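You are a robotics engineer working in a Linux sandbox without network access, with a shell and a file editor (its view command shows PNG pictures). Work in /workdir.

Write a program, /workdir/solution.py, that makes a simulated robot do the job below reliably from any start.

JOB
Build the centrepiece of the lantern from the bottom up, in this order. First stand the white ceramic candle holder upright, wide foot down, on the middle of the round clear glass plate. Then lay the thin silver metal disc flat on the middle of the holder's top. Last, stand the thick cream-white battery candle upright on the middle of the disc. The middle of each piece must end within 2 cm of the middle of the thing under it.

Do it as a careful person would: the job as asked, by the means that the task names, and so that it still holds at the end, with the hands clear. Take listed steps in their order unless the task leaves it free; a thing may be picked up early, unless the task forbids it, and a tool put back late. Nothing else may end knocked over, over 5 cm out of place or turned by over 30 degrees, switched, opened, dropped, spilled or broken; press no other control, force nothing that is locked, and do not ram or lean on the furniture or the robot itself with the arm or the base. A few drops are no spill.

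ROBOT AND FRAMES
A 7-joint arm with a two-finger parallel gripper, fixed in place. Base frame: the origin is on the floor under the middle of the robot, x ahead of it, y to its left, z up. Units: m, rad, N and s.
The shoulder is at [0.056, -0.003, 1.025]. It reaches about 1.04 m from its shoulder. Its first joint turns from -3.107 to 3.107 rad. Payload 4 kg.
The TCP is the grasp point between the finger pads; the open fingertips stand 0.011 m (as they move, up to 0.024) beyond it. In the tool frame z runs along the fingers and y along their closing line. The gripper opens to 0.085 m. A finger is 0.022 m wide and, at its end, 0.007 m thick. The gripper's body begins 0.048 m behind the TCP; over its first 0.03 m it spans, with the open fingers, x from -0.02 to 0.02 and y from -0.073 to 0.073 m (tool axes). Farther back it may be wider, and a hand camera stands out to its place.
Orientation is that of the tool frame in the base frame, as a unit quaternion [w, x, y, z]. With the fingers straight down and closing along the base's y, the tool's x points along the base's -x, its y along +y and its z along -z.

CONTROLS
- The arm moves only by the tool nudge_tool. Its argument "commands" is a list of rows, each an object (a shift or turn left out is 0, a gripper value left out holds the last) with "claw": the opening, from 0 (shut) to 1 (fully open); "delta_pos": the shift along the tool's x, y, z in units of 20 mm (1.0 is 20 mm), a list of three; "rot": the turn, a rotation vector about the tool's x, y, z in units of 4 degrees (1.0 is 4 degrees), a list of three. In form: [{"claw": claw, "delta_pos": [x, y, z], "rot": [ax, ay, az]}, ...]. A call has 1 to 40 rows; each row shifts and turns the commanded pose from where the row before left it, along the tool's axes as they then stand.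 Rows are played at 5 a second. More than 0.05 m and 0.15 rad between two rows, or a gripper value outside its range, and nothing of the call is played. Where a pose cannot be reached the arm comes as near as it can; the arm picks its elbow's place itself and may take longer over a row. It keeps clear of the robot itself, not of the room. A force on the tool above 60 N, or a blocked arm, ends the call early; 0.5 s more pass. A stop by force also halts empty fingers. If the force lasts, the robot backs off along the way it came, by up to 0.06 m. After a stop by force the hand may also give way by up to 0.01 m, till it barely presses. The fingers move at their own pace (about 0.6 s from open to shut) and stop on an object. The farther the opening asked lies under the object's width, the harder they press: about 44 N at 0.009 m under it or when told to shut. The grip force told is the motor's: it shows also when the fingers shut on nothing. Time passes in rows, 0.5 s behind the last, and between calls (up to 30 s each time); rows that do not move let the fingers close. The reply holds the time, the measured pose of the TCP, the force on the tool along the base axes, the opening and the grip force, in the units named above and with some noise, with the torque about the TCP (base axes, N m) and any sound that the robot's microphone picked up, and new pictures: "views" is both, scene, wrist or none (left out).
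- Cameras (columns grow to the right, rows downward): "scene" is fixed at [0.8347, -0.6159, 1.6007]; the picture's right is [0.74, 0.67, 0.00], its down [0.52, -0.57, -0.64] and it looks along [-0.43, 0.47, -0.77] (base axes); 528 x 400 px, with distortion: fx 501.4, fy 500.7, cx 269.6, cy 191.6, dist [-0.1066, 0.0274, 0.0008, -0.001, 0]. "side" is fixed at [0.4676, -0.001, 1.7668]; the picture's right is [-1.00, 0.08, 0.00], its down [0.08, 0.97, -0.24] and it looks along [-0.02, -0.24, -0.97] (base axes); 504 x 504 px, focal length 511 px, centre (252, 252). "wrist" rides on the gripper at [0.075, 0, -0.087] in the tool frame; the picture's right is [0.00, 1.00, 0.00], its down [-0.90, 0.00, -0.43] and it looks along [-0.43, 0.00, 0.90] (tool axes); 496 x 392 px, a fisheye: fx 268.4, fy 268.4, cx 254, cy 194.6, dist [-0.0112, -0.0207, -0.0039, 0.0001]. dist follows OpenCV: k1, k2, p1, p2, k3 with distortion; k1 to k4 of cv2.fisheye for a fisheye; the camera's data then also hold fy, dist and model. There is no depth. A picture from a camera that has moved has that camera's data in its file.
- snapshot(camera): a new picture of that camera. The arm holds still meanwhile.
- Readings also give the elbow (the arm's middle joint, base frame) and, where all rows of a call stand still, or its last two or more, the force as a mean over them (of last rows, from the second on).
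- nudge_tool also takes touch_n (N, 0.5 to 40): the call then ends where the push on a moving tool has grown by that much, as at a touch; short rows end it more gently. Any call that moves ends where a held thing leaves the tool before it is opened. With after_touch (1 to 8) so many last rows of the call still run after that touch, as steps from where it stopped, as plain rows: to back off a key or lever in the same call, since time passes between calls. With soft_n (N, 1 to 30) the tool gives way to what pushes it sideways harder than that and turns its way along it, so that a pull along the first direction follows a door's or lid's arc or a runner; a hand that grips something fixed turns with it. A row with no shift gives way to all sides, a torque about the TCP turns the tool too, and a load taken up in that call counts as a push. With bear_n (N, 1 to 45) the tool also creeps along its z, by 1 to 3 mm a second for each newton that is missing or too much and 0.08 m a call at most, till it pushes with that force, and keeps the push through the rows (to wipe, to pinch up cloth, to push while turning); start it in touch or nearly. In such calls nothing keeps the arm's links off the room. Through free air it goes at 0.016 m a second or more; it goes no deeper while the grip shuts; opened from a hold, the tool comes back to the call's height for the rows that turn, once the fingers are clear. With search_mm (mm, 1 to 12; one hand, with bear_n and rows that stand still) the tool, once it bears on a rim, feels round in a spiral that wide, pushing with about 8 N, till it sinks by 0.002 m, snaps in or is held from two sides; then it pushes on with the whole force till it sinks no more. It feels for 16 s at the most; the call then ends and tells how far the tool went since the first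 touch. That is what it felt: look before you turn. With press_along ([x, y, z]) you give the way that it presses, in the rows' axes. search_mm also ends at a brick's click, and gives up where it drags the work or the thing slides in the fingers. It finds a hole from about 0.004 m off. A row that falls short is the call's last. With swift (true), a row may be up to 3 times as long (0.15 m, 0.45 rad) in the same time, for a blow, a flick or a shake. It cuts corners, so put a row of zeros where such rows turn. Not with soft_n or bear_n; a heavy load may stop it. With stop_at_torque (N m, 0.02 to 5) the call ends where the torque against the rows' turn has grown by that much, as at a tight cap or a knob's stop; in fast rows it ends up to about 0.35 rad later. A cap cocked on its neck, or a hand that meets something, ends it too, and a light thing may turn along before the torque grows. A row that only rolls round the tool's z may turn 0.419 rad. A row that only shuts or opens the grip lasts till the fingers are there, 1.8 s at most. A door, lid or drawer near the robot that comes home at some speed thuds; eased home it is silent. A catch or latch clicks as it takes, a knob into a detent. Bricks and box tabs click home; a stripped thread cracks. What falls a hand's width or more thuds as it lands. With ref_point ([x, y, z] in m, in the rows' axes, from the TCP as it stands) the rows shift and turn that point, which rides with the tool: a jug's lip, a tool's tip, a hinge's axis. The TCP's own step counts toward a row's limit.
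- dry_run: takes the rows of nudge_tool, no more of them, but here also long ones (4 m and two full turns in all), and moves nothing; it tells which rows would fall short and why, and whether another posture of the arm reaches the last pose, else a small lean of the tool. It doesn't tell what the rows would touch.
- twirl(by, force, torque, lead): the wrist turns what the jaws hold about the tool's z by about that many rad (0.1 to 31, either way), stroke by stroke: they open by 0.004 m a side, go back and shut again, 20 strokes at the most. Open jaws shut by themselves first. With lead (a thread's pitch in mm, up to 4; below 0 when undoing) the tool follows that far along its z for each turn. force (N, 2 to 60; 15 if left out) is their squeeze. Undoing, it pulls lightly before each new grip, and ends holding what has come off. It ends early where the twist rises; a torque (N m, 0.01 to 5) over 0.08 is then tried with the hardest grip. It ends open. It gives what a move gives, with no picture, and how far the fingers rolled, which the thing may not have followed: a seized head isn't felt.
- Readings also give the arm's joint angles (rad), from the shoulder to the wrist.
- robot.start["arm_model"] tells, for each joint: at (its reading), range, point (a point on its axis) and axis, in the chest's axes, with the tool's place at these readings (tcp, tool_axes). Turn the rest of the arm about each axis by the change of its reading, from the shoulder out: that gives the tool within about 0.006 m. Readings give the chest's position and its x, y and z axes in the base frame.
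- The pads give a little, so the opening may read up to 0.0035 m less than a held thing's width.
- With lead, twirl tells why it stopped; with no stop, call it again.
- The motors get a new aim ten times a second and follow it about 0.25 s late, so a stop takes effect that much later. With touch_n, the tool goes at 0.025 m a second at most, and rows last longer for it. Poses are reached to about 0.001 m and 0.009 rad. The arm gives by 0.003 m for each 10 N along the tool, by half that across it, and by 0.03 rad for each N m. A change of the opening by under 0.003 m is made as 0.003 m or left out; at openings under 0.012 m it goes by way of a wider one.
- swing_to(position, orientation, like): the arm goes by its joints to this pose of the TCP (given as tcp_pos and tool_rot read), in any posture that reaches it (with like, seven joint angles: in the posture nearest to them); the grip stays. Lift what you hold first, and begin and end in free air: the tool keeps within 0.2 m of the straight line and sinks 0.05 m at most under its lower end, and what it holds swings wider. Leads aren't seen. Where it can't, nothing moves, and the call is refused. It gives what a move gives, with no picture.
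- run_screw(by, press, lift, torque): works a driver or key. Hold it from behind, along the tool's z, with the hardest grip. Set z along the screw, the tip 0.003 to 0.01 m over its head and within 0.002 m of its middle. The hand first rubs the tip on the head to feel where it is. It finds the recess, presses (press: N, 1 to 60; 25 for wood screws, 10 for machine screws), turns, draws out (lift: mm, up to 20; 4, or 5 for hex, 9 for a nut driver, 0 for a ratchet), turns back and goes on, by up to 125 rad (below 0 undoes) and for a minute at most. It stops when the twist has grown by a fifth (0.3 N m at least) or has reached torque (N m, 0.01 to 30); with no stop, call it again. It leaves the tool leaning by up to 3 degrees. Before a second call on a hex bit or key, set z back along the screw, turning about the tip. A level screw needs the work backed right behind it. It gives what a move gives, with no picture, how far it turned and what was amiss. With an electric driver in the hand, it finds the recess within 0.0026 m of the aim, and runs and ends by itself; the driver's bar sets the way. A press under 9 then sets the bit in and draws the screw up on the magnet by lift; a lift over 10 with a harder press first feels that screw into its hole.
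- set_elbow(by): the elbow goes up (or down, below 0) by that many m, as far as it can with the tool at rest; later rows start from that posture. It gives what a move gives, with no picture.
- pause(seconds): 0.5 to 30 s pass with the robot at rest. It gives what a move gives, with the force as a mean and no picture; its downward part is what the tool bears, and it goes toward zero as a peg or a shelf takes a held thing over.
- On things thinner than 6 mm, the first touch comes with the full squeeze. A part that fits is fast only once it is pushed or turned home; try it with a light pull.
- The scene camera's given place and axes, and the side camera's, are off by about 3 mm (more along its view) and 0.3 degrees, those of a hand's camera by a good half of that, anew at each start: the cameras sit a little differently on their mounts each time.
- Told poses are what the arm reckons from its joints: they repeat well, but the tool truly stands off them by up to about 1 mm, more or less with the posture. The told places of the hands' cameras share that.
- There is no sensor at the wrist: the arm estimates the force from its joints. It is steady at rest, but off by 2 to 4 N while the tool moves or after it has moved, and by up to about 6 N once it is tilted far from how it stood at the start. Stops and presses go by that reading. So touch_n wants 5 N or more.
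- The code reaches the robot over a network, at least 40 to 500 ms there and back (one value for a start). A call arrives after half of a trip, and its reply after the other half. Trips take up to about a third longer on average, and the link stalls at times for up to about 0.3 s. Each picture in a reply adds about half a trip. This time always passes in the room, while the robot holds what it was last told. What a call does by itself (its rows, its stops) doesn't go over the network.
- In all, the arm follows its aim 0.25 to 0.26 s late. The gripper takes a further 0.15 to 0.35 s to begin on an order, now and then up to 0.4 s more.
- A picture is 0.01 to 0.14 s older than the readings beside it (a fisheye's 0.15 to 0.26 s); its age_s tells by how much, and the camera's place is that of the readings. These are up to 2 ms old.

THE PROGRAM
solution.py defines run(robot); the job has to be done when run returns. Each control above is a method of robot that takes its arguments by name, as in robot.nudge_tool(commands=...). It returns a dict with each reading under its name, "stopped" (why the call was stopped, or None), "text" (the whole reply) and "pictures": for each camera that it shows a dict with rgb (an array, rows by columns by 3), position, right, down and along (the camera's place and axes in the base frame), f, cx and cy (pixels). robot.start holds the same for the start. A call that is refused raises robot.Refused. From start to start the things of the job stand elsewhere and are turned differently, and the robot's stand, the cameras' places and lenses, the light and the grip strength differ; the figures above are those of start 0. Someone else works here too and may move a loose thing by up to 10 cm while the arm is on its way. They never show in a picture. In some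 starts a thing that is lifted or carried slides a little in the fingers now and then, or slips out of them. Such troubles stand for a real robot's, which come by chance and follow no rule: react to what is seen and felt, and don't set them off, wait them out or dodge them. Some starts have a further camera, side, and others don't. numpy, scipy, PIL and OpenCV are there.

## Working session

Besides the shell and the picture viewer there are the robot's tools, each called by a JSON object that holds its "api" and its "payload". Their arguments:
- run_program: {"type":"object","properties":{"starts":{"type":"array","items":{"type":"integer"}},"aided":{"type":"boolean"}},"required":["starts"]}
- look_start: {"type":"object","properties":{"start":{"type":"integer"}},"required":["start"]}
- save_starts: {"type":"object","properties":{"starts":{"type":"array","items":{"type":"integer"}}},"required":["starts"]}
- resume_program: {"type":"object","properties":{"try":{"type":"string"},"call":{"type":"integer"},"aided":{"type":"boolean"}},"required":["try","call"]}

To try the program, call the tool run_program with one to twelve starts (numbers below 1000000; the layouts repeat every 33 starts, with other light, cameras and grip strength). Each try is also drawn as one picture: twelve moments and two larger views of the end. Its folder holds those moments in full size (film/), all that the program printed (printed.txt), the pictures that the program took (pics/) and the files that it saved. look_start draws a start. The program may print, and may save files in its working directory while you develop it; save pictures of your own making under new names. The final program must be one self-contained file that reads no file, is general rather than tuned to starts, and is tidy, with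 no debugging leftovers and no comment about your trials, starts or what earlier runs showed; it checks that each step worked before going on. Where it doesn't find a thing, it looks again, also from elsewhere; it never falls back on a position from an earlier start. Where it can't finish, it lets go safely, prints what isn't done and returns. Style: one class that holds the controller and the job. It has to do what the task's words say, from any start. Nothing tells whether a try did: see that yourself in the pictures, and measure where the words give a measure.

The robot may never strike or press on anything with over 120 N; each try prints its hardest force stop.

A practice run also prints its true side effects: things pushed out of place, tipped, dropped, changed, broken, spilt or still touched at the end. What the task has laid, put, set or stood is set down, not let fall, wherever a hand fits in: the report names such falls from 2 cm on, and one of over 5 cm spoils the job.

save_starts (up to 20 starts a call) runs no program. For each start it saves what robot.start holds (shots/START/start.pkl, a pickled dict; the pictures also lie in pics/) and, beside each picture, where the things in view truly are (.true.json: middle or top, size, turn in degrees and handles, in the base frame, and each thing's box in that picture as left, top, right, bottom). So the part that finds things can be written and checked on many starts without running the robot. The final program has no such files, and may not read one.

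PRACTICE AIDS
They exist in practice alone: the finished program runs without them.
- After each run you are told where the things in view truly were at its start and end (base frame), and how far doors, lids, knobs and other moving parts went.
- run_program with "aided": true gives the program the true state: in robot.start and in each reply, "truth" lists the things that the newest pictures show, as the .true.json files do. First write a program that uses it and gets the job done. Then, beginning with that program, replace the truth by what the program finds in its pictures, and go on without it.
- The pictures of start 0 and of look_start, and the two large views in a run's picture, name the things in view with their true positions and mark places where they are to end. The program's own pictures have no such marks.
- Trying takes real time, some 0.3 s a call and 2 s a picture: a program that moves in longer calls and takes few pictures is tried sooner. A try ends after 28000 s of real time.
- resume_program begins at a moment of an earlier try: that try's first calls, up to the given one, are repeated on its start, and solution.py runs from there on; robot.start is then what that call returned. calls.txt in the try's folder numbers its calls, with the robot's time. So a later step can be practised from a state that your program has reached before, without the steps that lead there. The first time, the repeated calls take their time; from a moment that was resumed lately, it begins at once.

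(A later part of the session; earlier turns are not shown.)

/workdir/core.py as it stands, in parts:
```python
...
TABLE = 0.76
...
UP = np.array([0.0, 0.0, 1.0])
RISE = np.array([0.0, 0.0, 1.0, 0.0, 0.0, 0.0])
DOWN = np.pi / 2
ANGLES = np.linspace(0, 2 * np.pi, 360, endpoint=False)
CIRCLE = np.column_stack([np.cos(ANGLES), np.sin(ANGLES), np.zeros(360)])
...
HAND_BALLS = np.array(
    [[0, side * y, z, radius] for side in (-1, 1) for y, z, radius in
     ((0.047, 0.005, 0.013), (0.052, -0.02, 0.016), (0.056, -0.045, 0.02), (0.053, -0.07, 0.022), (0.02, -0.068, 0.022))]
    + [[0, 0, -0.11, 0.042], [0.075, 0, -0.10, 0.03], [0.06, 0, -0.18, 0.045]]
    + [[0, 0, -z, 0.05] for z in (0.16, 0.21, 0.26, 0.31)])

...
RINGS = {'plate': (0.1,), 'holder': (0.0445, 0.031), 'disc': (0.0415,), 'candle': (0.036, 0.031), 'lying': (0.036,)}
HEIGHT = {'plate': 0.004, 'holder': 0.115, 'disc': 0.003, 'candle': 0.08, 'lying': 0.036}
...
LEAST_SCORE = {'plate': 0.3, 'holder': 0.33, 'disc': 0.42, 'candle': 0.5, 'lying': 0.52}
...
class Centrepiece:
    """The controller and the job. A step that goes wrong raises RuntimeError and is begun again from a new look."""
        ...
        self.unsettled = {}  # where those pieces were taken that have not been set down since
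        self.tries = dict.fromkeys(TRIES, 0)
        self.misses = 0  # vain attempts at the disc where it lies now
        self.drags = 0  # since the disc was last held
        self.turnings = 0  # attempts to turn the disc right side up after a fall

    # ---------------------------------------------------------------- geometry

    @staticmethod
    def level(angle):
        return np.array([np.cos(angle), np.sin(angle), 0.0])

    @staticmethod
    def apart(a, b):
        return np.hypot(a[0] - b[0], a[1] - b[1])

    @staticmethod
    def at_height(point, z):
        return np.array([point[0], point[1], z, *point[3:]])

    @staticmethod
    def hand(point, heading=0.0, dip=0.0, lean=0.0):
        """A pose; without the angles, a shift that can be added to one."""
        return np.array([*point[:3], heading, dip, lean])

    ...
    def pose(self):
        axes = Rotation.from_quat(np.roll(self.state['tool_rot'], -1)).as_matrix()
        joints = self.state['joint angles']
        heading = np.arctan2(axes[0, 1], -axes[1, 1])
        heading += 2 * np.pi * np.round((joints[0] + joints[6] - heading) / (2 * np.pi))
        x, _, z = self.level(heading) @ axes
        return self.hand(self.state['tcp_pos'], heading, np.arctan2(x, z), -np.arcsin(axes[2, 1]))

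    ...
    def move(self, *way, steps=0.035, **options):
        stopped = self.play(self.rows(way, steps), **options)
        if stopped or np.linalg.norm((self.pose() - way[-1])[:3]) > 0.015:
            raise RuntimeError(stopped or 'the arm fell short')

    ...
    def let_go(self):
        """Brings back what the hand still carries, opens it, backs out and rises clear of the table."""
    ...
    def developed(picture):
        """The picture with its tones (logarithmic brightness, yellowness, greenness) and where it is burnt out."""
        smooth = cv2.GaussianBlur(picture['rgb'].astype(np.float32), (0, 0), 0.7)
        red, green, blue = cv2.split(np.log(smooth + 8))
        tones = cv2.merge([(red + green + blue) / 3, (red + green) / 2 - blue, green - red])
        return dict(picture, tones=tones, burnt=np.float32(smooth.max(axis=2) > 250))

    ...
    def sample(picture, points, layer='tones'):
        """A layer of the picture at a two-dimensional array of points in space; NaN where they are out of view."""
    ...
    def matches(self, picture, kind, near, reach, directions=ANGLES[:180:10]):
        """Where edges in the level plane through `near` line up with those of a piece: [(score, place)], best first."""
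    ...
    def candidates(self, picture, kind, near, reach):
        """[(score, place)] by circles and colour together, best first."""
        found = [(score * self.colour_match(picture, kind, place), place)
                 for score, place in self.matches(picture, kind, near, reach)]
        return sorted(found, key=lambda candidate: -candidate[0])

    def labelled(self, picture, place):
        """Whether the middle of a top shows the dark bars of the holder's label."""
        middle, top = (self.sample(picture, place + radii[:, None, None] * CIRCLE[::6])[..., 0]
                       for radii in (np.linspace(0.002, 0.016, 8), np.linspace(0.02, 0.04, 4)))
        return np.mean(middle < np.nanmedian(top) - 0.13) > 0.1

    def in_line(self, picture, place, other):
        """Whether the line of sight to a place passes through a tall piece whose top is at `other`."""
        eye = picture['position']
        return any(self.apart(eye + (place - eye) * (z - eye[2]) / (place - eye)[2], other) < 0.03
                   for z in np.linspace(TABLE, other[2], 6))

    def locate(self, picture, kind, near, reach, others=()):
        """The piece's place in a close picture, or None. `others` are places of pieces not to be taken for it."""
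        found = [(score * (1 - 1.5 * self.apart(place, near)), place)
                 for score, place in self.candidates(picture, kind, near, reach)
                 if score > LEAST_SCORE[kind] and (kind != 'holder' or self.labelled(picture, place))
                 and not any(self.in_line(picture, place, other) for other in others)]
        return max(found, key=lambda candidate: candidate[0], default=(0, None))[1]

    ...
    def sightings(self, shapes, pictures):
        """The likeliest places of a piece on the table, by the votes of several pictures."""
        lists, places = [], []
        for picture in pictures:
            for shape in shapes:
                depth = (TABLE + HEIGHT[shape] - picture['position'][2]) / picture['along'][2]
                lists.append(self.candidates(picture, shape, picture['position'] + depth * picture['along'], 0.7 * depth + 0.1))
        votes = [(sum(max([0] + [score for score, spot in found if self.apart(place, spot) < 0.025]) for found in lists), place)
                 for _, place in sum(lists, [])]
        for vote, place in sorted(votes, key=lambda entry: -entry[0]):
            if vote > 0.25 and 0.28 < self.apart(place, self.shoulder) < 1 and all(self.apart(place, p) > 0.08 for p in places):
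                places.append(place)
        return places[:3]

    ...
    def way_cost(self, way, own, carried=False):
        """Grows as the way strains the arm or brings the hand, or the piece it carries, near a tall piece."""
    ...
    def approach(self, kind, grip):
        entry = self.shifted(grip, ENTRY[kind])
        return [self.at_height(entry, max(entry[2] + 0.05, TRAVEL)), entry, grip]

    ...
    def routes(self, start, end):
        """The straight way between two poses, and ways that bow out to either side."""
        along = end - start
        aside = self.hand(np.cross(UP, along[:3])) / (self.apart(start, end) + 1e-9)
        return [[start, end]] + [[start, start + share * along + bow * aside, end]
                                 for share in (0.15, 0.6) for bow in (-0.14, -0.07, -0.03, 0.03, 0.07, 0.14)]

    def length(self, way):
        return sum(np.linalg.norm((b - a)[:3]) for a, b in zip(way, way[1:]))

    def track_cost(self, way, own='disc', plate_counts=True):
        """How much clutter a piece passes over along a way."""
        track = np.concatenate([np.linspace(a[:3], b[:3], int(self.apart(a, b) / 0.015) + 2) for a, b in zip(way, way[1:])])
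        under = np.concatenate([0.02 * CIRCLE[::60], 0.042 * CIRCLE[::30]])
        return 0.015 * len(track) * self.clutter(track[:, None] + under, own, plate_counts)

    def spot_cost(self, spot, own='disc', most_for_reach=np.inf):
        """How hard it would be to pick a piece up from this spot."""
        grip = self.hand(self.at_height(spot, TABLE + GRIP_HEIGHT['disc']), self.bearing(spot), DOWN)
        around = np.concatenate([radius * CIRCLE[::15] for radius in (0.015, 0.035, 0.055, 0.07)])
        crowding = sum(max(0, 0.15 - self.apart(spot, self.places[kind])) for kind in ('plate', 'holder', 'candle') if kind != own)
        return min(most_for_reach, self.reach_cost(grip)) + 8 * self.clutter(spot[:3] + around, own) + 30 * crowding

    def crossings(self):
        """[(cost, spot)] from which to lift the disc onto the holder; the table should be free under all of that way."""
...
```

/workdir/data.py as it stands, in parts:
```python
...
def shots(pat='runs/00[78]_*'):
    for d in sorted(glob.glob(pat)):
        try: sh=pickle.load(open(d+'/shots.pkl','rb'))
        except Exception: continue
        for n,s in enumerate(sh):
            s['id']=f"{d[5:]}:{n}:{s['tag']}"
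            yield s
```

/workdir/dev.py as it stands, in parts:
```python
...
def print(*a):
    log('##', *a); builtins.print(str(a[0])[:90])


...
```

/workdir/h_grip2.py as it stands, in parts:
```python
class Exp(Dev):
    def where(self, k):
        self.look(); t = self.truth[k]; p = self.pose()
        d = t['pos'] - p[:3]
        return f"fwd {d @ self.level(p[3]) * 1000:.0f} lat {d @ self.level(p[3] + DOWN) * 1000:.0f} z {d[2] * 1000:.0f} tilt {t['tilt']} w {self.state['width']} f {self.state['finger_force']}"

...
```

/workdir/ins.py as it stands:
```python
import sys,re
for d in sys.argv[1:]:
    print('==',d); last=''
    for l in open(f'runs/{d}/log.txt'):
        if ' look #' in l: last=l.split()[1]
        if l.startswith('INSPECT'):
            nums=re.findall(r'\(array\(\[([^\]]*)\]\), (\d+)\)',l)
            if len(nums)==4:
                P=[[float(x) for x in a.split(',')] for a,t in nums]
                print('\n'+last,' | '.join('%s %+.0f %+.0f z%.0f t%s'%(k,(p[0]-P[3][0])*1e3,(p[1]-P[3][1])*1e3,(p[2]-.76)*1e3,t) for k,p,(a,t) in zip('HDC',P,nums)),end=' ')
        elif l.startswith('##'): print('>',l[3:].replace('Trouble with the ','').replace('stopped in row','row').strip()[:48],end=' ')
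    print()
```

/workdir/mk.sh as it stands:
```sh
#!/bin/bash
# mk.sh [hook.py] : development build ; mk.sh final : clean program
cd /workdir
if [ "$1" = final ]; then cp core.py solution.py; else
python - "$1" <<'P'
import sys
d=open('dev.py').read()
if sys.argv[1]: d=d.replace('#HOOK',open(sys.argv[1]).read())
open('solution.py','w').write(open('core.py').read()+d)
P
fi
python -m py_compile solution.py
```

View /workdir/v/a.png

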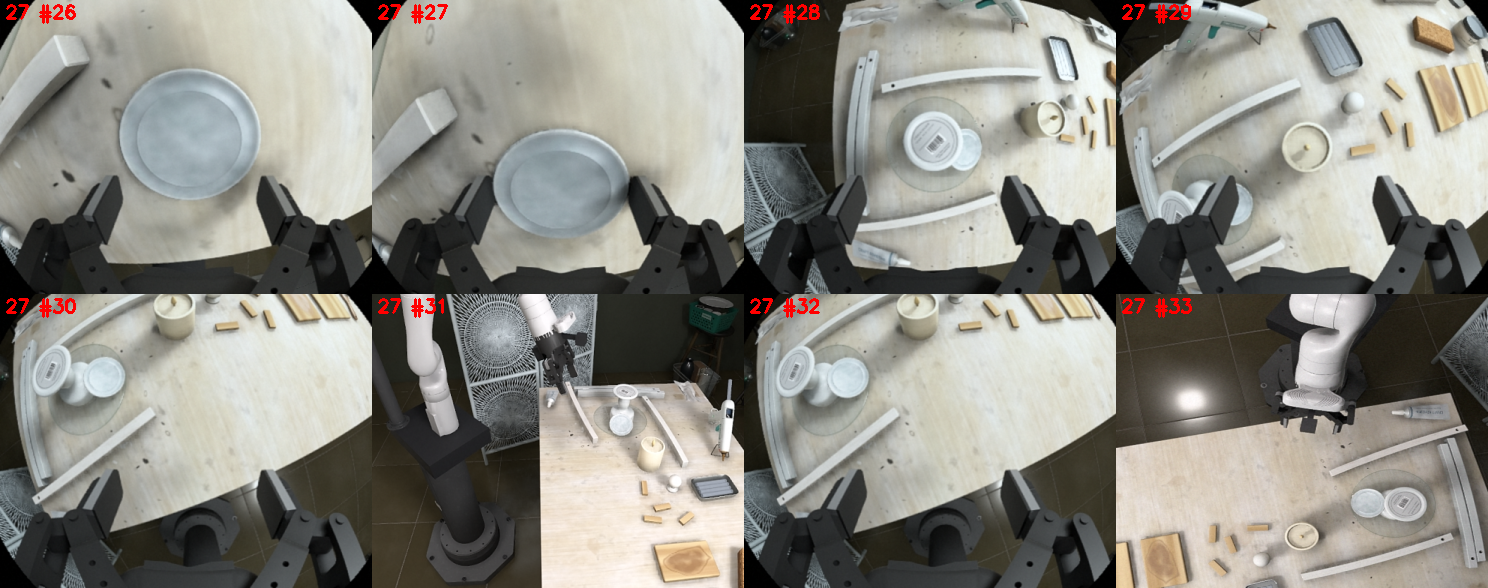

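```bash
cd /workdir; cat > t14.py <<'E'
import pickle,sys,numpy as np
import core
from core import *
np.set_printoptions(precision=3,suppress=True,linewidth=200)
C=Centrepiece.__new__(Centrepiece)
for a in sys.argv[1:]:
    d,ids=a.split(':'); sh=pickle.load(open(f'runs/{d}/shots.pkl','rb'))
    for i in ids.split(','):
        s=sh[int(i)]; pic=C.developed(s['pic']); t=s['truth']['disc']; print(d,i,s['cam'],t['pos'],t.get('tilt'))
        for z in (0.763,0.773,0.783,0.79):
            near=np.array([*t['pos'][:2],z])
            m=C.matches(pic,'disc',near,0.2)
            f=C.candidates(pic,'disc',near,0.2)
            print('  ',z,[(round(float(sc),2),np.round((p-near)[:2]*1000),C.in_line(pic,p,s['places']['holder'])) for sc,p in f[:2]], 'raw',round(float(m[0][0]),2))
E
python t14.py 030_start27:28,30,34,35,38,41; python ins.py 029_start210 029_start201 029_start204 029_start22 030_start201 030_start205 030_start210 | grep -v ' t0 | C' | grep -v 't180'
```

```text
030_start27 28 wrist [ 0.458 -0.516  0.784] 26
   0.763 [(0.16, array([2., 0.]), False), (0.02, array([47., 48.]), True)] raw 0.62
   0.773 [(0.15, array([3., 2.]), False), (0.02, array([61., 34.]), True)] raw 0.69
   0.783 [(0.13, array([5., 3.]), False), (0.03, array([61., 35.]), True)] raw 0.75
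   0.79 [(0.1, array([8., 5.]), False), (0.03, array([60., 34.]), True)] raw 0.72
030_start27 30 wrist [ 0.458 -0.516  0.784] 26
   0.763 [(0.4, array([10., -3.]), False), (0.01, array([  14., -134.]), False)] raw 0.73
   0.773 [(0.42, array([ 7., -2.]), False), (0.01, array([   7., -129.]), False)] raw 0.74
   0.783 [(0.43, array([2., 0.]), False), (0.01, array([  -2., -128.]), False)] raw 0.76
   0.79 [(0.43, array([-2.,  0.]), False), (0.01, array([60., 31.]), True)] raw 0.72
030_start27 34 wrist [ 0.458 -0.516  0.784] 26
   0.763 [(0.4, array([2., 2.]), False), (0.0, array([  15., -131.]), False)] raw 0.71
   0.773 [(0.39, array([1., 1.]), False), (0.01, array([77., 48.]), True)] raw 0.74
   0.783 [(0.33, array([4., 3.]), False), (0.02, array([75., 47.]), True)] raw 0.78
   0.79 [(0.32, array([4., 3.]), False), (0.02, array([77., 47.]), True)] raw 0.73
030_start27 35 wrist [ 0.458 -0.516  0.784] 26
   0.763 [(0.14, array([0., 2.]), False), (0.02, array([41., 60.]), True)] raw 0.66
   0.773 [(0.11, array([2., 4.]), False), (0.02, array([51., 44.]), True)] raw 0.7
   0.783 [(0.08, array([5., 4.]), False), (0.02, array([52., 43.]), True)] raw 0.68
   0.79 [(0.05, array([7., 5.]), False), (0.02, array([51., 40.]), True)] raw 0.63
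030_start27 38 wrist [ 0.458 -0.516  0.784] 26
   0.763 [(0.4, array([1., 1.]), False), (0.0, array([  15., -132.]), False)] raw 0.7
   0.773 [(0.37, array([3., 1.]), False), (0.01, array([82., 44.]), True)] raw 0.73
   0.783 [(0.34, array([3., 3.]), False), (0.01, array([79., 42.]), True)] raw 0.75
   0.79 [(0.31, array([6., 3.]), False), (0.02, array([79., 44.]), True)] raw 0.71
030_start27 41 wrist [ 0.458 -0.516  0.784] 26
   0.763 [(0.41, array([1., 1.]), False), (0.0, array([  15., -130.]), False)] raw 0.71
   0.773 [(0.39, array([3., 1.]), False), (0.01, array([80., 48.]), True)] raw 0.7
   0.783 [(0.35, array([4., 3.]), False), (0.02, array([78., 47.]), True)] raw 0.74
   0.79 [(0.32, array([6., 3.]), False), (0.02, array([78., 47.]), True)] raw 0.74
== 029_start210

#12 H +4 +3 z62 t0 | D +53 -126 z4 t177 | C -20 -224 z51 t0 > drag 
#151 H +3 +6 z62 t0 | D +19 -50 z26 t151 | C -20 -224 z51 t0 > drag 
#175 H +3 +6 z62 t0 | D +45 -101 z5 t4 | C -20 -224 z51 t0 > drag 
== 029_start201

#28 H +4 +1 z62 t0 | D +43 -109 z4 t4 | C -26 -231 z51 t0 > drag 
== 029_start204

#39 H +2 -1 z62 t0 | D -104 -42 z5 t176 | C -130 -195 z51 t0 > drag 
#56 H +2 -1 z62 t0 | D -86 -49 z6 t5 | C -130 -195 z51 t0 > drag 
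== 029_start22

#43 H +1 -2 z62 t0 | D -113 -20 z5 t176 | C -188 -142 z51 t0 > drag 
#60 H +1 -2 z62 t0 | D -101 -10 z5 t5 | C -188 -142 z51 t0 > drag 
== 030_start201

#18 H +5 +0 z62 t0 | D +51 -106 z4 t176 | C -26 -231 z51 t0 > drag 
#52 H +5 +0 z62 t0 | D +43 -112 z4 t176 | C -26 -231 z51 t0 > drag 
== 030_start205

== 030_start210

#12 H +3 +2 z62 t0 | D +44 -131 z4 t177 | C -20 -224 z51 t0 > turn over 
#28 H +2 +4 z62 t0 | D +34 -103 z5 t5 | C -20 -224 z51 t0 > drag 
#42 H +2 +4 z62 t0 | D +45 -110 z4 t176 | C -20 -224 z51 t0 > drag 
#47 H +2 +4 z62 t0 | D +63 -126 z4 t177 | C -20 -224 z51 t0 > turn over 
#67 H +2 +4 z62 t0 | D +55 -130 z4 t3 | C -20 -224 z51 t0 
```

```bash
cd /workdir; python - <<'E'
s=open('core.py').read()
s=s.replace('''    def locate(self, picture, kind, near, reach, others=()):
        """The piece's place in a close picture, or None. `others` are places of pieces not to be taken for it."""
        found = [(score * (1 - 1.5 * self.apart(place, near)), place)
                 for score, place in self.candidates(picture, kind, near, reach)
                 if score > LEAST_SCORE[kind] and (kind != 'holder' or self.labelled(picture, place))
''','''    def least_score(self, kind, place):
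        """A disc that has fallen onto the plate may lean on the holder's foot, and then shows another colour."""
        leaning = kind == 'disc' and place[2] < TABLE + 0.01 and self.apart(place, self.places['plate']) < 0.09
        return LEAST_SCORE[kind] * (0.4 if leaning else 1)

    def locate(self, picture, kind, near, reach, others=()):
        """The piece's place in a close picture, or None. `others` are places of pieces not to be taken for it."""
        found = [(score * (1 - 1.5 * self.apart(place, near)), place)
                 for score, place in self.candidates(picture, kind, near, reach)
                 if score > self.least_score(kind, place) and (kind != 'holder' or self.labelled(picture, place))
''')
open('core.py','w').write(s)
E
cat h_r2.py; echo ----; cat h_r1.py; grep -n "" runs/030_start27/calls.txt | sed -n 75,112p | cut -c1-120
```

```text
class Exp(Dev):
    def __init__(self, robot):
        robot.start['pictures'] = {c: robot.snapshot(camera=c)['pictures'][c] for c in ('scene', 'wrist', 'side')}
        robot.start['arm_model'] = {'point': [[0.056, -0.003, 0]]}
        super().__init__(robot)
        self.first_bearing = -1.7
        self.places = dict(plate=np.array([.513, -.48, .764]), holder=np.array([.517, -.479, .879]), disc=np.array([.522, -.474, .882]), candle=np.array([.419, -.714, .84]))
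        self.unsettled['candle'] = self.places['candle']; self.tries = dict(holder=1, disc=2, candle=1)
        self.let_go()
JOB = Exp
----
class Exp(Dev):
    def build(self):
        self.opening = OPEN
        for i in range(7):
            self.look('side'); self.look('scene'); self.look()
            log('EXP', self.state['clock'], self.pose(), self.truth['holder']['pos'], self.truth['holder']['tilt'], self.truth['holder']['yaw'])
            self.move(self.shifted(self.pose(), (0, 0, -0.015)), steps=0.012)
        return []
    def __init__(self, robot):
        robot.start.setdefault('pictures', {})
        if 'arm_model' not in robot.start: robot.start['arm_model'] = {'point': [[0.056, -0.003, 0]]}
        super().__init__(robot)
JOB = Exp
75:75 149.6 s nudge_tool
76:76 152.0 s nudge_tool
77:77 152.2 s snapshot
78:78 154.7 s nudge_tool
79:79 154.8 s snapshot
80:80 157.6 s nudge_tool
81:81 159.6 s nudge_tool
82:82 159.7 s snapshot
83:83 161.6 s nudge_tool
84:84 164.4 s nudge_tool
85:85 165.7 s nudge_tool
86:86 166.6 s nudge_tool
87:87 168.4 s nudge_tool
88:88 170.8 s nudge_tool
89:89 170.9 s snapshot
90:90 174.1 s nudge_tool
91:91 174.2 s snapshot
92:92 177.3 s nudge_tool
93:93 177.4 s snapshot
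94:94 177.7 s snapshot
95:95 177.9 s snapshot
96:96 178.1 s snapshot
97:97 180.8 s nudge_tool
98:98 180.9 s snapshot
99:99 182.7 s nudge_tool
100:100 182.8 s snapshot
101:101 185.6 s nudge_tool
102:102 185.7 s snapshot
103:103 188.9 s nudge_tool
104:104 189.1 s snapshot
105:105 191.7 s nudge_tool
106:106 191.8 s snapshot
107:107 195.3 s nudge_tool
108:108 195.4 s snapshot
109:109 198.4 s nudge_tool
110:110 198.5 s snapshot
111:111 201.5 s nudge_tool
112:112 201.7 s snapshot
```

```bash
cd /workdir; cat > h_r3.py <<'E'
class Exp(Dev):
    def __init__(self, robot):
        robot.start['pictures'] = {c: robot.snapshot(camera=c)['pictures'][c] for c in ('scene', 'wrist', 'side')}
        robot.start['arm_model'] = {'point': [[0.056, -0.003, 0]]}
        super().__init__(robot)
        self.first_bearing = -1.7
        self.places = dict(plate=np.array([.51, -.478, .764]), holder=np.array([.516, -.483, .879]), disc=np.array([.261, -.473, .763]), candle=np.array([.379, -.674, .84]))
        self.unsettled['disc'] = self.places['disc']; self.tries = dict(holder=1, disc=2, candle=0)
        self.let_go()
JOB = Exp
E
./mk.sh h_r3.py
```

```text
(no output)
```

{"api": "resume_program", "payload": {"try": "030_start27", "call": 87, "aided": true}}

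```text
start 27: the program ran to its end; ended at 308 s after 87 calls; force stops 0; side effects: none; picture: runs/031_start27/film.png
truly, at the start (base frame, m): candle holder middle [0.187, -0.537, 0.818], turned 13.0 degrees; round glass plate top [0.51, -0.482, 0.764], turned -45.0 degrees; metal disc middle [0.043, -0.612, 0.762], turned -47.0 degrees; battery candle middle [0.379, -0.674, 0.811], turned 145.0 degrees; metal disc top [0.043, -0.612, 0.763], turned -47.0 degrees
truly, at the end (base frame, m): candle holder middle [0.515, -0.484, 0.822], turned 23.0 degrees; round glass plate top [0.51, -0.482, 0.764], turned -45.0 degrees; metal disc middle [0.516, -0.483, 0.882], turned -26.0 degrees; battery candle middle [0.519, -0.486, 0.935], turned 164.0 degrees; metal disc top [0.516, -0.483, 0.883], turned -26.0 degrees; round glass plate middle [0.51, -0.482, 0.762], turned -45.0 degrees; wooden slat middle [0.438, -0.34, 0.773], turned 56.0 degrees; wooden slat middle [0.636, -0.403, 0.773], turned -50.0 degrees; wooden slat middle [0.642, -0.378, 0.773], turned -50.0 degrees; wooden slat middle [0.556, -0.633, 0.773], turned 51.0 degrees; adhesive tube cap middle [0.378, -0.24, 0.779], turned -54.0 degrees; craft adhesive tube middle [0.428, -0.203, 0.771], turned -54.0 degrees; loaded glue stick middle [0.674, -0.787, 0.918], slid to 0.0 (shut 0.0, open 0.134); hot glue gun middle [0.638, -0.806, 0.792], turned 29.0 degrees; small wooden block middle [0.283, -0.714, 0.765], turned 35.0 degrees
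truly, parts that move: loaded glue stick slides from 0 (shut) to 134 (open) mm: 0 at the start, 0 to 0 on the way, 0 at the end; glue gun trigger turns from 0 (shut) to 20 (open) degrees: -0 at the start, -0 to -0 on the way, -0 at the end; battery candle button slides from 0 (shut) to 3 (open) mm: -0 at the start, -0 to -0 on the way, -0 at the end
drag
drag
left [] t 307
```

```bash
cd /workdir; ./mk.sh h_r2.py
```

```text
(no output)
```

{"api": "resume_program", "payload": {"try": "024_start206", "call": 71, "aided": true}}

```text
start 206: the program ran to its end; ended at 217 s after 47 calls; force stops 0; side effects: none; picture: runs/032_start206/film.png
truly, at the start (base frame, m): candle holder middle [0.228, -0.513, 0.818], turned -58.0 degrees; round glass plate top [0.51, -0.482, 0.764], turned -45.0 degrees; metal disc middle [0.046, -0.754, 0.762], turned 38.0 degrees; battery candle middle [0.417, -0.714, 0.811], turned -45.0 degrees; metal disc top [0.046, -0.754, 0.763], turned 38.0 degrees; adhesive tube cap middle [0.378, -0.24, 0.779], turned -54.0 degrees; wooden slat middle [0.438, -0.34, 0.773], turned 56.0 degrees; craft adhesive tube middle [0.428, -0.203, 0.771], turned -54.0 degrees; round glass plate middle [0.51, -0.482, 0.762], turned -45.0 degrees
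truly, at the end (base frame, m): candle holder middle [0.514, -0.481, 0.822], turned -53.0 degrees; round glass plate top [0.51, -0.482, 0.764], turned -45.0 degrees; metal disc middle [0.519, -0.476, 0.882], turned 38.0 degrees; battery candle middle [0.515, -0.475, 0.935], turned -162.0 degrees; metal disc top [0.519, -0.476, 0.883], turned 38.0 degrees; round glass plate middle [0.51, -0.482, 0.762], turned -45.0 degrees; wooden slat middle [0.438, -0.34, 0.773], turned 56.0 degrees; wooden slat middle [0.636, -0.403, 0.773], turned -50.0 degrees; wooden slat middle [0.642, -0.378, 0.773], turned -50.0 degrees; wooden slat middle [0.574, -0.647, 0.773], turned 63.0 degrees; adhesive tube cap middle [0.378, -0.24, 0.779], turned -54.0 degrees; craft adhesive tube middle [0.428, -0.203, 0.771], turned -54.0 degrees; loaded glue stick middle [0.674, -0.787, 0.918], slid to 0.0 (shut 0.0, open 0.134); hot glue gun middle [0.638, -0.806, 0.792], turned 29.0 degrees; small wooden block middle [0.283, -0.714, 0.765], turned 35.0 degrees
truly, parts that move: glue gun stand turns from 0 (shut) to 120 (open) degrees: -0 at the start, -0 to -0 on the way, -0 at the end; loaded glue stick slides from 0 (shut) to 134 (open) mm: 0 at the start, 0 to 0 on the way, 0 at the end; glue gun trigger turns from 0 (shut) to 20 (open) degrees: -0 at the start, -0 to -0 on the way, -0 at the end
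raise
left [] t 217
```

```bash
cd /workdir; cp core.py core_v4.py; awk 'length>120{print FILENAME":"FNR": "length": "$0}' core.py; python -m pyflakes core.py 2>&1 | head
```

```text
core.py:26: 121:      ((0.047, 0.005, 0.013), (0.052, -0.02, 0.016), (0.056, -0.045, 0.02), (0.053, -0.07, 0.022), (0.02, -0.068, 0.022))]
core.py:286: 122:         """The outline of a candle lying at the origin, cast from the eye onto the level plane: points and edge angles."""
core.py:300: 128:             outlines = [(np.concatenate([radius * CIRCLE[:, :2] for radius in RINGS[kind]]), np.tile(ANGLES, len(RINGS[kind])))]
core.py:406: 121:         taken = np.min([np.nan_to_num(self.sample(view, points, 'clutter'), nan=1) for view in self.table_views], axis=0)
core.py:407: 121:         from_own, from_plate = (np.linalg.norm((points - self.places[kind])[..., :2], axis=2) for kind in (own, 'plate'))
core.py:422: 129:                     strips = [[middle + ahead * self.level(end) + aside * self.level(end + DOWN) for aside in (-0.014, 0, 0.014)]
core.py:436: 123:             eye = self.at_height(place, TABLE + height) - (TABLE + height - place[2]) * np.tan(slant) * self.level(heading)
core.py:449: 128:                 lists.append(self.candidates(picture, shape, picture['position'] + depth * picture['along'], 0.7 * depth + 0.1))
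core.py:450: 128:         votes = [(sum(max([0] + [score for score, spot in found if self.apart(place, spot) < 0.025]) for found in lists), place)
core.py:453: 128:             if vote > 0.25 and 0.28 < self.apart(place, self.shoulder) < 1 and all(self.apart(place, p) > 0.08 for p in places):
core.py:477: 132:                 found = (self.locate(picture, shape, self.at_height(place, TABLE + HEIGHT[shape]), 0.2, others) for shape in shapes)
core.py:510: 128:                     gap = min(gap, np.min(np.where(over > 0, np.hypot(np.maximum(beside, 0), over), beside) - HAND_BALLS[:, 3]))
core.py:548: 124:         track = np.concatenate([np.linspace(a[:3], b[:3], int(self.apart(a, b) / 0.015) + 2) for a, b in zip(way, way[1:])])
core.py:556: 131:         crowding = sum(max(0, 0.15 - self.apart(spot, self.places[kind])) for kind in ('plate', 'holder', 'candle') if kind != own)
core.py:560: 121:         """[(cost, spot)] from which to lift the disc onto the holder; the table should be free under all of that way."""
core.py:563: 137:             under = self.places['holder'] + 0.13 * ray + np.concatenate([radius * CIRCLE[::10] for radius in (0.03, 0.045, 0.06, 0.075)])
core.py:565: 129:             options += [(cost + self.spot_cost(spot), spot) for spot in self.places['holder'] + np.outer((0.15, 0.17, 0.2), ray)]
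core.py:569: 121:         """A way for a lifted piece to a free spot, ending with the hand upright over it, and the hand laid low there."""
core.py:572: 121:         costs = [self.spot_cost(spot, kind) + 3 * self.length([start[:3], spot, self.places['plate']]) for spot in spots]
core.py:578: 131:             cost, way = min(((self.way_cost(way, kind, carried=True) + 3 * self.length(way) + 15 * self.track_cost(way, kind), way)
core.py:581: 124:                 upright, low = self.hand(spot, heading, DOWN), self.hand(self.at_height(spot, TABLE + height), heading, dip)
core.py:647: 121:         for spot_cost, spot in sorted(self.crossings(), key=lambda entry: entry[0] + 2 * self.apart(entry[1], disc))[:6]:
core.py:650: 129:             for way, extra in [(way, 0) for way in self.routes(lifted, spot)] + [([lifted, self.at_height(lifted, over[2])], 3)]:
core.py:652: 121:                 options.append((cost + 3 * self.length(way + onward) + 15 * self.track_cost(way + [spot]), way + onward))
core.py:689: 123:         self.move(self.pose() - 0.004 * RISE, self.pose() - self.hand(0.03 * self.level(low[3]) + 0.007 * UP), steps=0.004)
core.py:711: 125:                     options.append((cost + self.way_cost(way, 'disc') + 0.2 * abs(turn) + 0.5 * abs(DOWN - dip), spot, *way))
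core.py:754: 124:                 options.append((self.way_cost(self.approach('candle', grip), 'candle') + abs(lean) + 2 * (1.9 - dip), grip))
core.py:767: 123:         """Takes the candle well above its switch, checks the grip, lifts it over the disc and lowers it until it bears."""
core.py:786: 122:         """Looks at the stack from above; returns the lowest piece that is not in place, and its place if it is on top."""
python3.13: No module named pyflakes
```

```bash
cd /workdir; cat > ed5.py <<'E'
s=open('core.py').read()
def R(a,b):
    global s
    assert s.count(a)==1,(s.count(a),a)
    s=s.replace(a,b)
R('''    [[0, side * y, z, radius] for side in (-1, 1) for y, z, radius in
     ((0.047, 0.005, 0.013), (0.052, -0.02, 0.016), (0.056, -0.045, 0.02), (0.053, -0.07, 0.022), (0.02, -0.068, 0.022))]
''','''    [[0, side * y, z, radius] for side in (-1, 1)
     for y, z, radius in ((0.047, 0.005, 0.013), (0.052, -0.02, 0.016), (0.056, -0.045, 0.02), (0.053, -0.07, 0.022),
                          (0.02, -0.068, 0.022))]
''')
R('"""The outline of a candle lying at the origin, cast from the eye onto the level plane: points and edge angles."""',
  '"""The outline of a candle lying at the origin, cast from the eye onto the level: points and edge angles."""')
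R('''            outlines = [(np.concatenate([radius * CIRCLE[:, :2] for radius in RINGS[kind]]), np.tile(ANGLES, len(RINGS[kind])))]
''','''            outlines = [(self.circles(RINGS[kind], 1)[:, :2], np.tile(ANGLES, len(RINGS[kind])))]
''')
R('''    @staticmethod
    def apart(a, b):
''','''    @staticmethod
    def circles(radii, every):
        """Points on level circles round the origin, one every so many degrees."""
        return np.concatenate([radius * CIRCLE[::every] for radius in radii])

    @staticmethod
    def apart(a, b):
''')
R('''        taken = np.min([np.nan_to_num(self.sample(view, points, 'clutter'), nan=1) for view in self.table_views], axis=0)
        from_own, from_plate = (np.linalg.norm((points - self.places[kind])[..., :2], axis=2) for kind in (own, 'plate'))
''','''        taken = np.nan_to_num([self.sample(view, points, 'clutter') for view in self.table_views], nan=1).min(axis=0)
        from_own, from_plate = (self.apart(points[0].T, self.places[kind]) for kind in (own, 'plate'))
''')
R('''                    strips = [[middle + ahead * self.level(end) + aside * self.level(end + DOWN) for aside in (-0.014, 0, 0.014)]
                              for ahead in np.linspace(0.047, 0.056, 6)]
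                    left, flame, right = np.mean(self.sample(picture, np.array(strips)), axis=0)
''','''                    ahead = np.outer(np.linspace(0.047, 0.056, 6), self.level(end))
                    aside = np.outer((-0.014, 0, 0.014), self.level(end + DOWN))
                    left, flame, right = np.mean(self.sample(picture, middle + ahead[:, None] + aside), axis=0)
''')
R('''            eye = self.at_height(place, TABLE + height) - (TABLE + height - place[2]) * np.tan(slant) * self.level(heading)
''','''            eye = place + (TABLE + height - place[2]) * (UP - np.tan(slant) * self.level(heading))
''')
R('''                lists.append(self.candidates(picture, shape, picture['position'] + depth * picture['along'], 0.7 * depth + 0.1))
        votes = [(sum(max([0] + [score for score, spot in found if self.apart(place, spot) < 0.025]) for found in lists), place)
                 for _, place in sum(lists, [])]
        for vote, place in sorted(votes, key=lambda entry: -entry[0]):
            if vote > 0.25 and 0.28 < self.apart(place, self.shoulder) < 1 and all(self.apart(place, p) > 0.08 for p in places):
                places.append(place)
''','''                middle = picture['position'] + depth * picture['along']
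                lists.append(self.candidates(picture, shape, middle, 0.7 * depth + 0.1))
        for _, place in sum(lists, []):
            agreeing = [[score for score, spot in found if self.apart(place, spot) < 0.025] for found in lists]
            votes.append((sum(max(scores, default=0) for scores in agreeing), place))
        for vote, place in sorted(votes, key=lambda entry: -entry[0]):
            new = all(self.apart(place, other) > 0.08 for other in places)
            if new and vote > 0.25 and 0.28 < self.apart(place, self.shoulder) < 1:
                places.append(place)
''')
R("        lists, places = [], []\n","        lists, votes, places = [], [], []\n")
R('''                found = (self.locate(picture, shape, self.at_height(place, TABLE + HEIGHT[shape]), 0.2, others) for shape in shapes)
''','''                found = (self.locate(picture, shape, self.at_height(place, TABLE + HEIGHT[shape]), 0.2, others)
                         for shape in shapes)
''')
R('''                    gap = min(gap, np.min(np.where(over > 0, np.hypot(np.maximum(beside, 0), over), beside) - HAND_BALLS[:, 3]))
''','''                    distances = np.where(over > 0, np.hypot(np.maximum(beside, 0), over), beside)
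                    gap = min(gap, np.min(distances - HAND_BALLS[:, 3]))
''')
R('''        track = np.concatenate([np.linspace(a[:3], b[:3], int(self.apart(a, b) / 0.015) + 2) for a, b in zip(way, way[1:])])
        under = np.concatenate([0.02 * CIRCLE[::60], 0.042 * CIRCLE[::30]])
''','''        track = np.concatenate([np.linspace(a[:3], b[:3], int(self.apart(a, b) / 0.015) + 2)
                                for a, b in zip(way, way[1:])])
        under = np.concatenate([0.02 * CIRCLE[::60], 0.042 * CIRCLE[::30]])
''')
R('''        around = np.concatenate([radius * CIRCLE[::15] for radius in (0.015, 0.035, 0.055, 0.07)])
        crowding = sum(max(0, 0.15 - self.apart(spot, self.places[kind])) for kind in ('plate', 'holder', 'candle') if kind != own)
''','''        around = self.circles((0.015, 0.035, 0.055, 0.07), 15)
        crowding = sum(max(0, 0.15 - self.apart(spot, self.places[kind]))
                       for kind in ('plate', 'holder', 'candle') if kind != own)
''')
R('''        """[(cost, spot)] from which to lift the disc onto the holder; the table should be free under all of that way."""
        options = []
''','''        """[(cost, spot)] from which to lift the disc onto the holder; the table should be free under that way."""
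        holder, options = self.places['holder'], []
''')
R('''            under = self.places['holder'] + 0.13 * ray + np.concatenate([radius * CIRCLE[::10] for radius in (0.03, 0.045, 0.06, 0.075)])
''','''            under = holder + 0.13 * ray + self.circles((0.03, 0.045, 0.06, 0.075), 10)
''')
R('''for spot in self.places['holder'] + np.outer((0.15, 0.17, 0.2), ray)]''','''for spot in holder + np.outer((0.15, 0.17, 0.2), ray)]''')
R('"""A way for a lifted piece to a free spot, ending with the hand upright over it, and the hand laid low there."""',
  '"""A way for a lifted piece to a free spot, ending with the hand upright, and the hand laid low there."""')
R('''        costs = [self.spot_cost(spot, kind) + 3 * self.length([start[:3], spot, self.places['plate']]) for spot in spots]
''','''        costs = [self.spot_cost(spot, kind) + 3 * self.length([start[:3], spot, self.places['plate']])
                 for spot in spots]
''')
R('''            cost, way = min(((self.way_cost(way, kind, carried=True) + 3 * self.length(way) + 15 * self.track_cost(way, kind), way)
                             for way in self.routes(start, arrival) + [high]), key=lambda option: option[0])
''','''            ways = [(self.way_cost(way, kind, carried=True) + 3 * self.length(way) + 15 * self.track_cost(way, kind),
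                     way) for way in self.routes(start, arrival) + [high]]
            cost, way = min(ways, key=lambda option: option[0])
''')
R('''                upright, low = self.hand(spot, heading, DOWN), self.hand(self.at_height(spot, TABLE + height), heading, dip)
''','''                upright = self.hand(spot, heading, DOWN)
                low = self.hand(self.at_height(spot, TABLE + height), heading, dip)
''')
R('''        for spot_cost, spot in sorted(self.crossings(), key=lambda entry: entry[0] + 2 * self.apart(entry[1], disc))[:6]:
''','''        crossings = sorted(self.crossings(), key=lambda entry: entry[0] + 2 * self.apart(entry[1], disc))
        for spot_cost, spot in crossings[:6]:
''')
R('''            for way, extra in [(way, 0) for way in self.routes(lifted, spot)] + [([lifted, self.at_height(lifted, over[2])], 3)]:
                cost = self.way_cost(way + onward[:1], 'disc', carried=True) + spot_cost + extra
                options.append((cost + 3 * self.length(way + onward) + 15 * self.track_cost(way + [spot]), way + onward))
''','''            high = [lifted, self.at_height(lifted, over[2])]
            for way in self.routes(lifted, spot) + [high]:
                cost = self.way_cost(way + onward[:1], 'disc', carried=True) + spot_cost + 3 * (way is high)
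                cost += 3 * self.length(way + onward) + 15 * self.track_cost(way + [spot])
                options.append((cost, way + onward))
''')
R('''        self.move(self.pose() - 0.004 * RISE, self.pose() - self.hand(0.03 * self.level(low[3]) + 0.007 * UP), steps=0.004)
''','''        draw = self.hand(0.03 * self.level(low[3]) + 0.007 * UP)
        self.move(self.pose() - 0.004 * RISE, self.pose() - draw, steps=0.004)
''')
R('''                    options.append((cost + self.way_cost(way, 'disc') + 0.2 * abs(turn) + 0.5 * abs(DOWN - dip), spot, *way))
''','''                    awkward = 0.2 * abs(turn) + 0.5 * abs(DOWN - dip)
                    options.append((cost + self.way_cost(way, 'disc') + awkward, spot, *way))
''')
R('''                options.append((self.way_cost(self.approach('candle', grip), 'candle') + abs(lean) + 2 * (1.9 - dip), grip))
''','''                awkward = abs(lean) + 2 * (1.9 - dip)
                options.append((self.way_cost(self.approach('candle', grip), 'candle') + awkward, grip))
''')
R('"""Takes the candle well above its switch, checks the grip, lifts it over the disc and lowers it until it bears."""',
  '"""Takes the candle well above its switch, checks the grip, lifts it over the disc and sets it down."""')
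R('"""Looks at the stack from above; returns the lowest piece that is not in place, and its place if it is on top."""',
  '"""Looks at the stack from above; returns the lowest piece that is not in place, and its place if on top."""')
open('core.py','w').write(s)
E
python ed5.py; awk 'length>120{print FILENAME":"FNR": "length": "$0}' core.py; ./mk.sh
```

```text
(no output)
```

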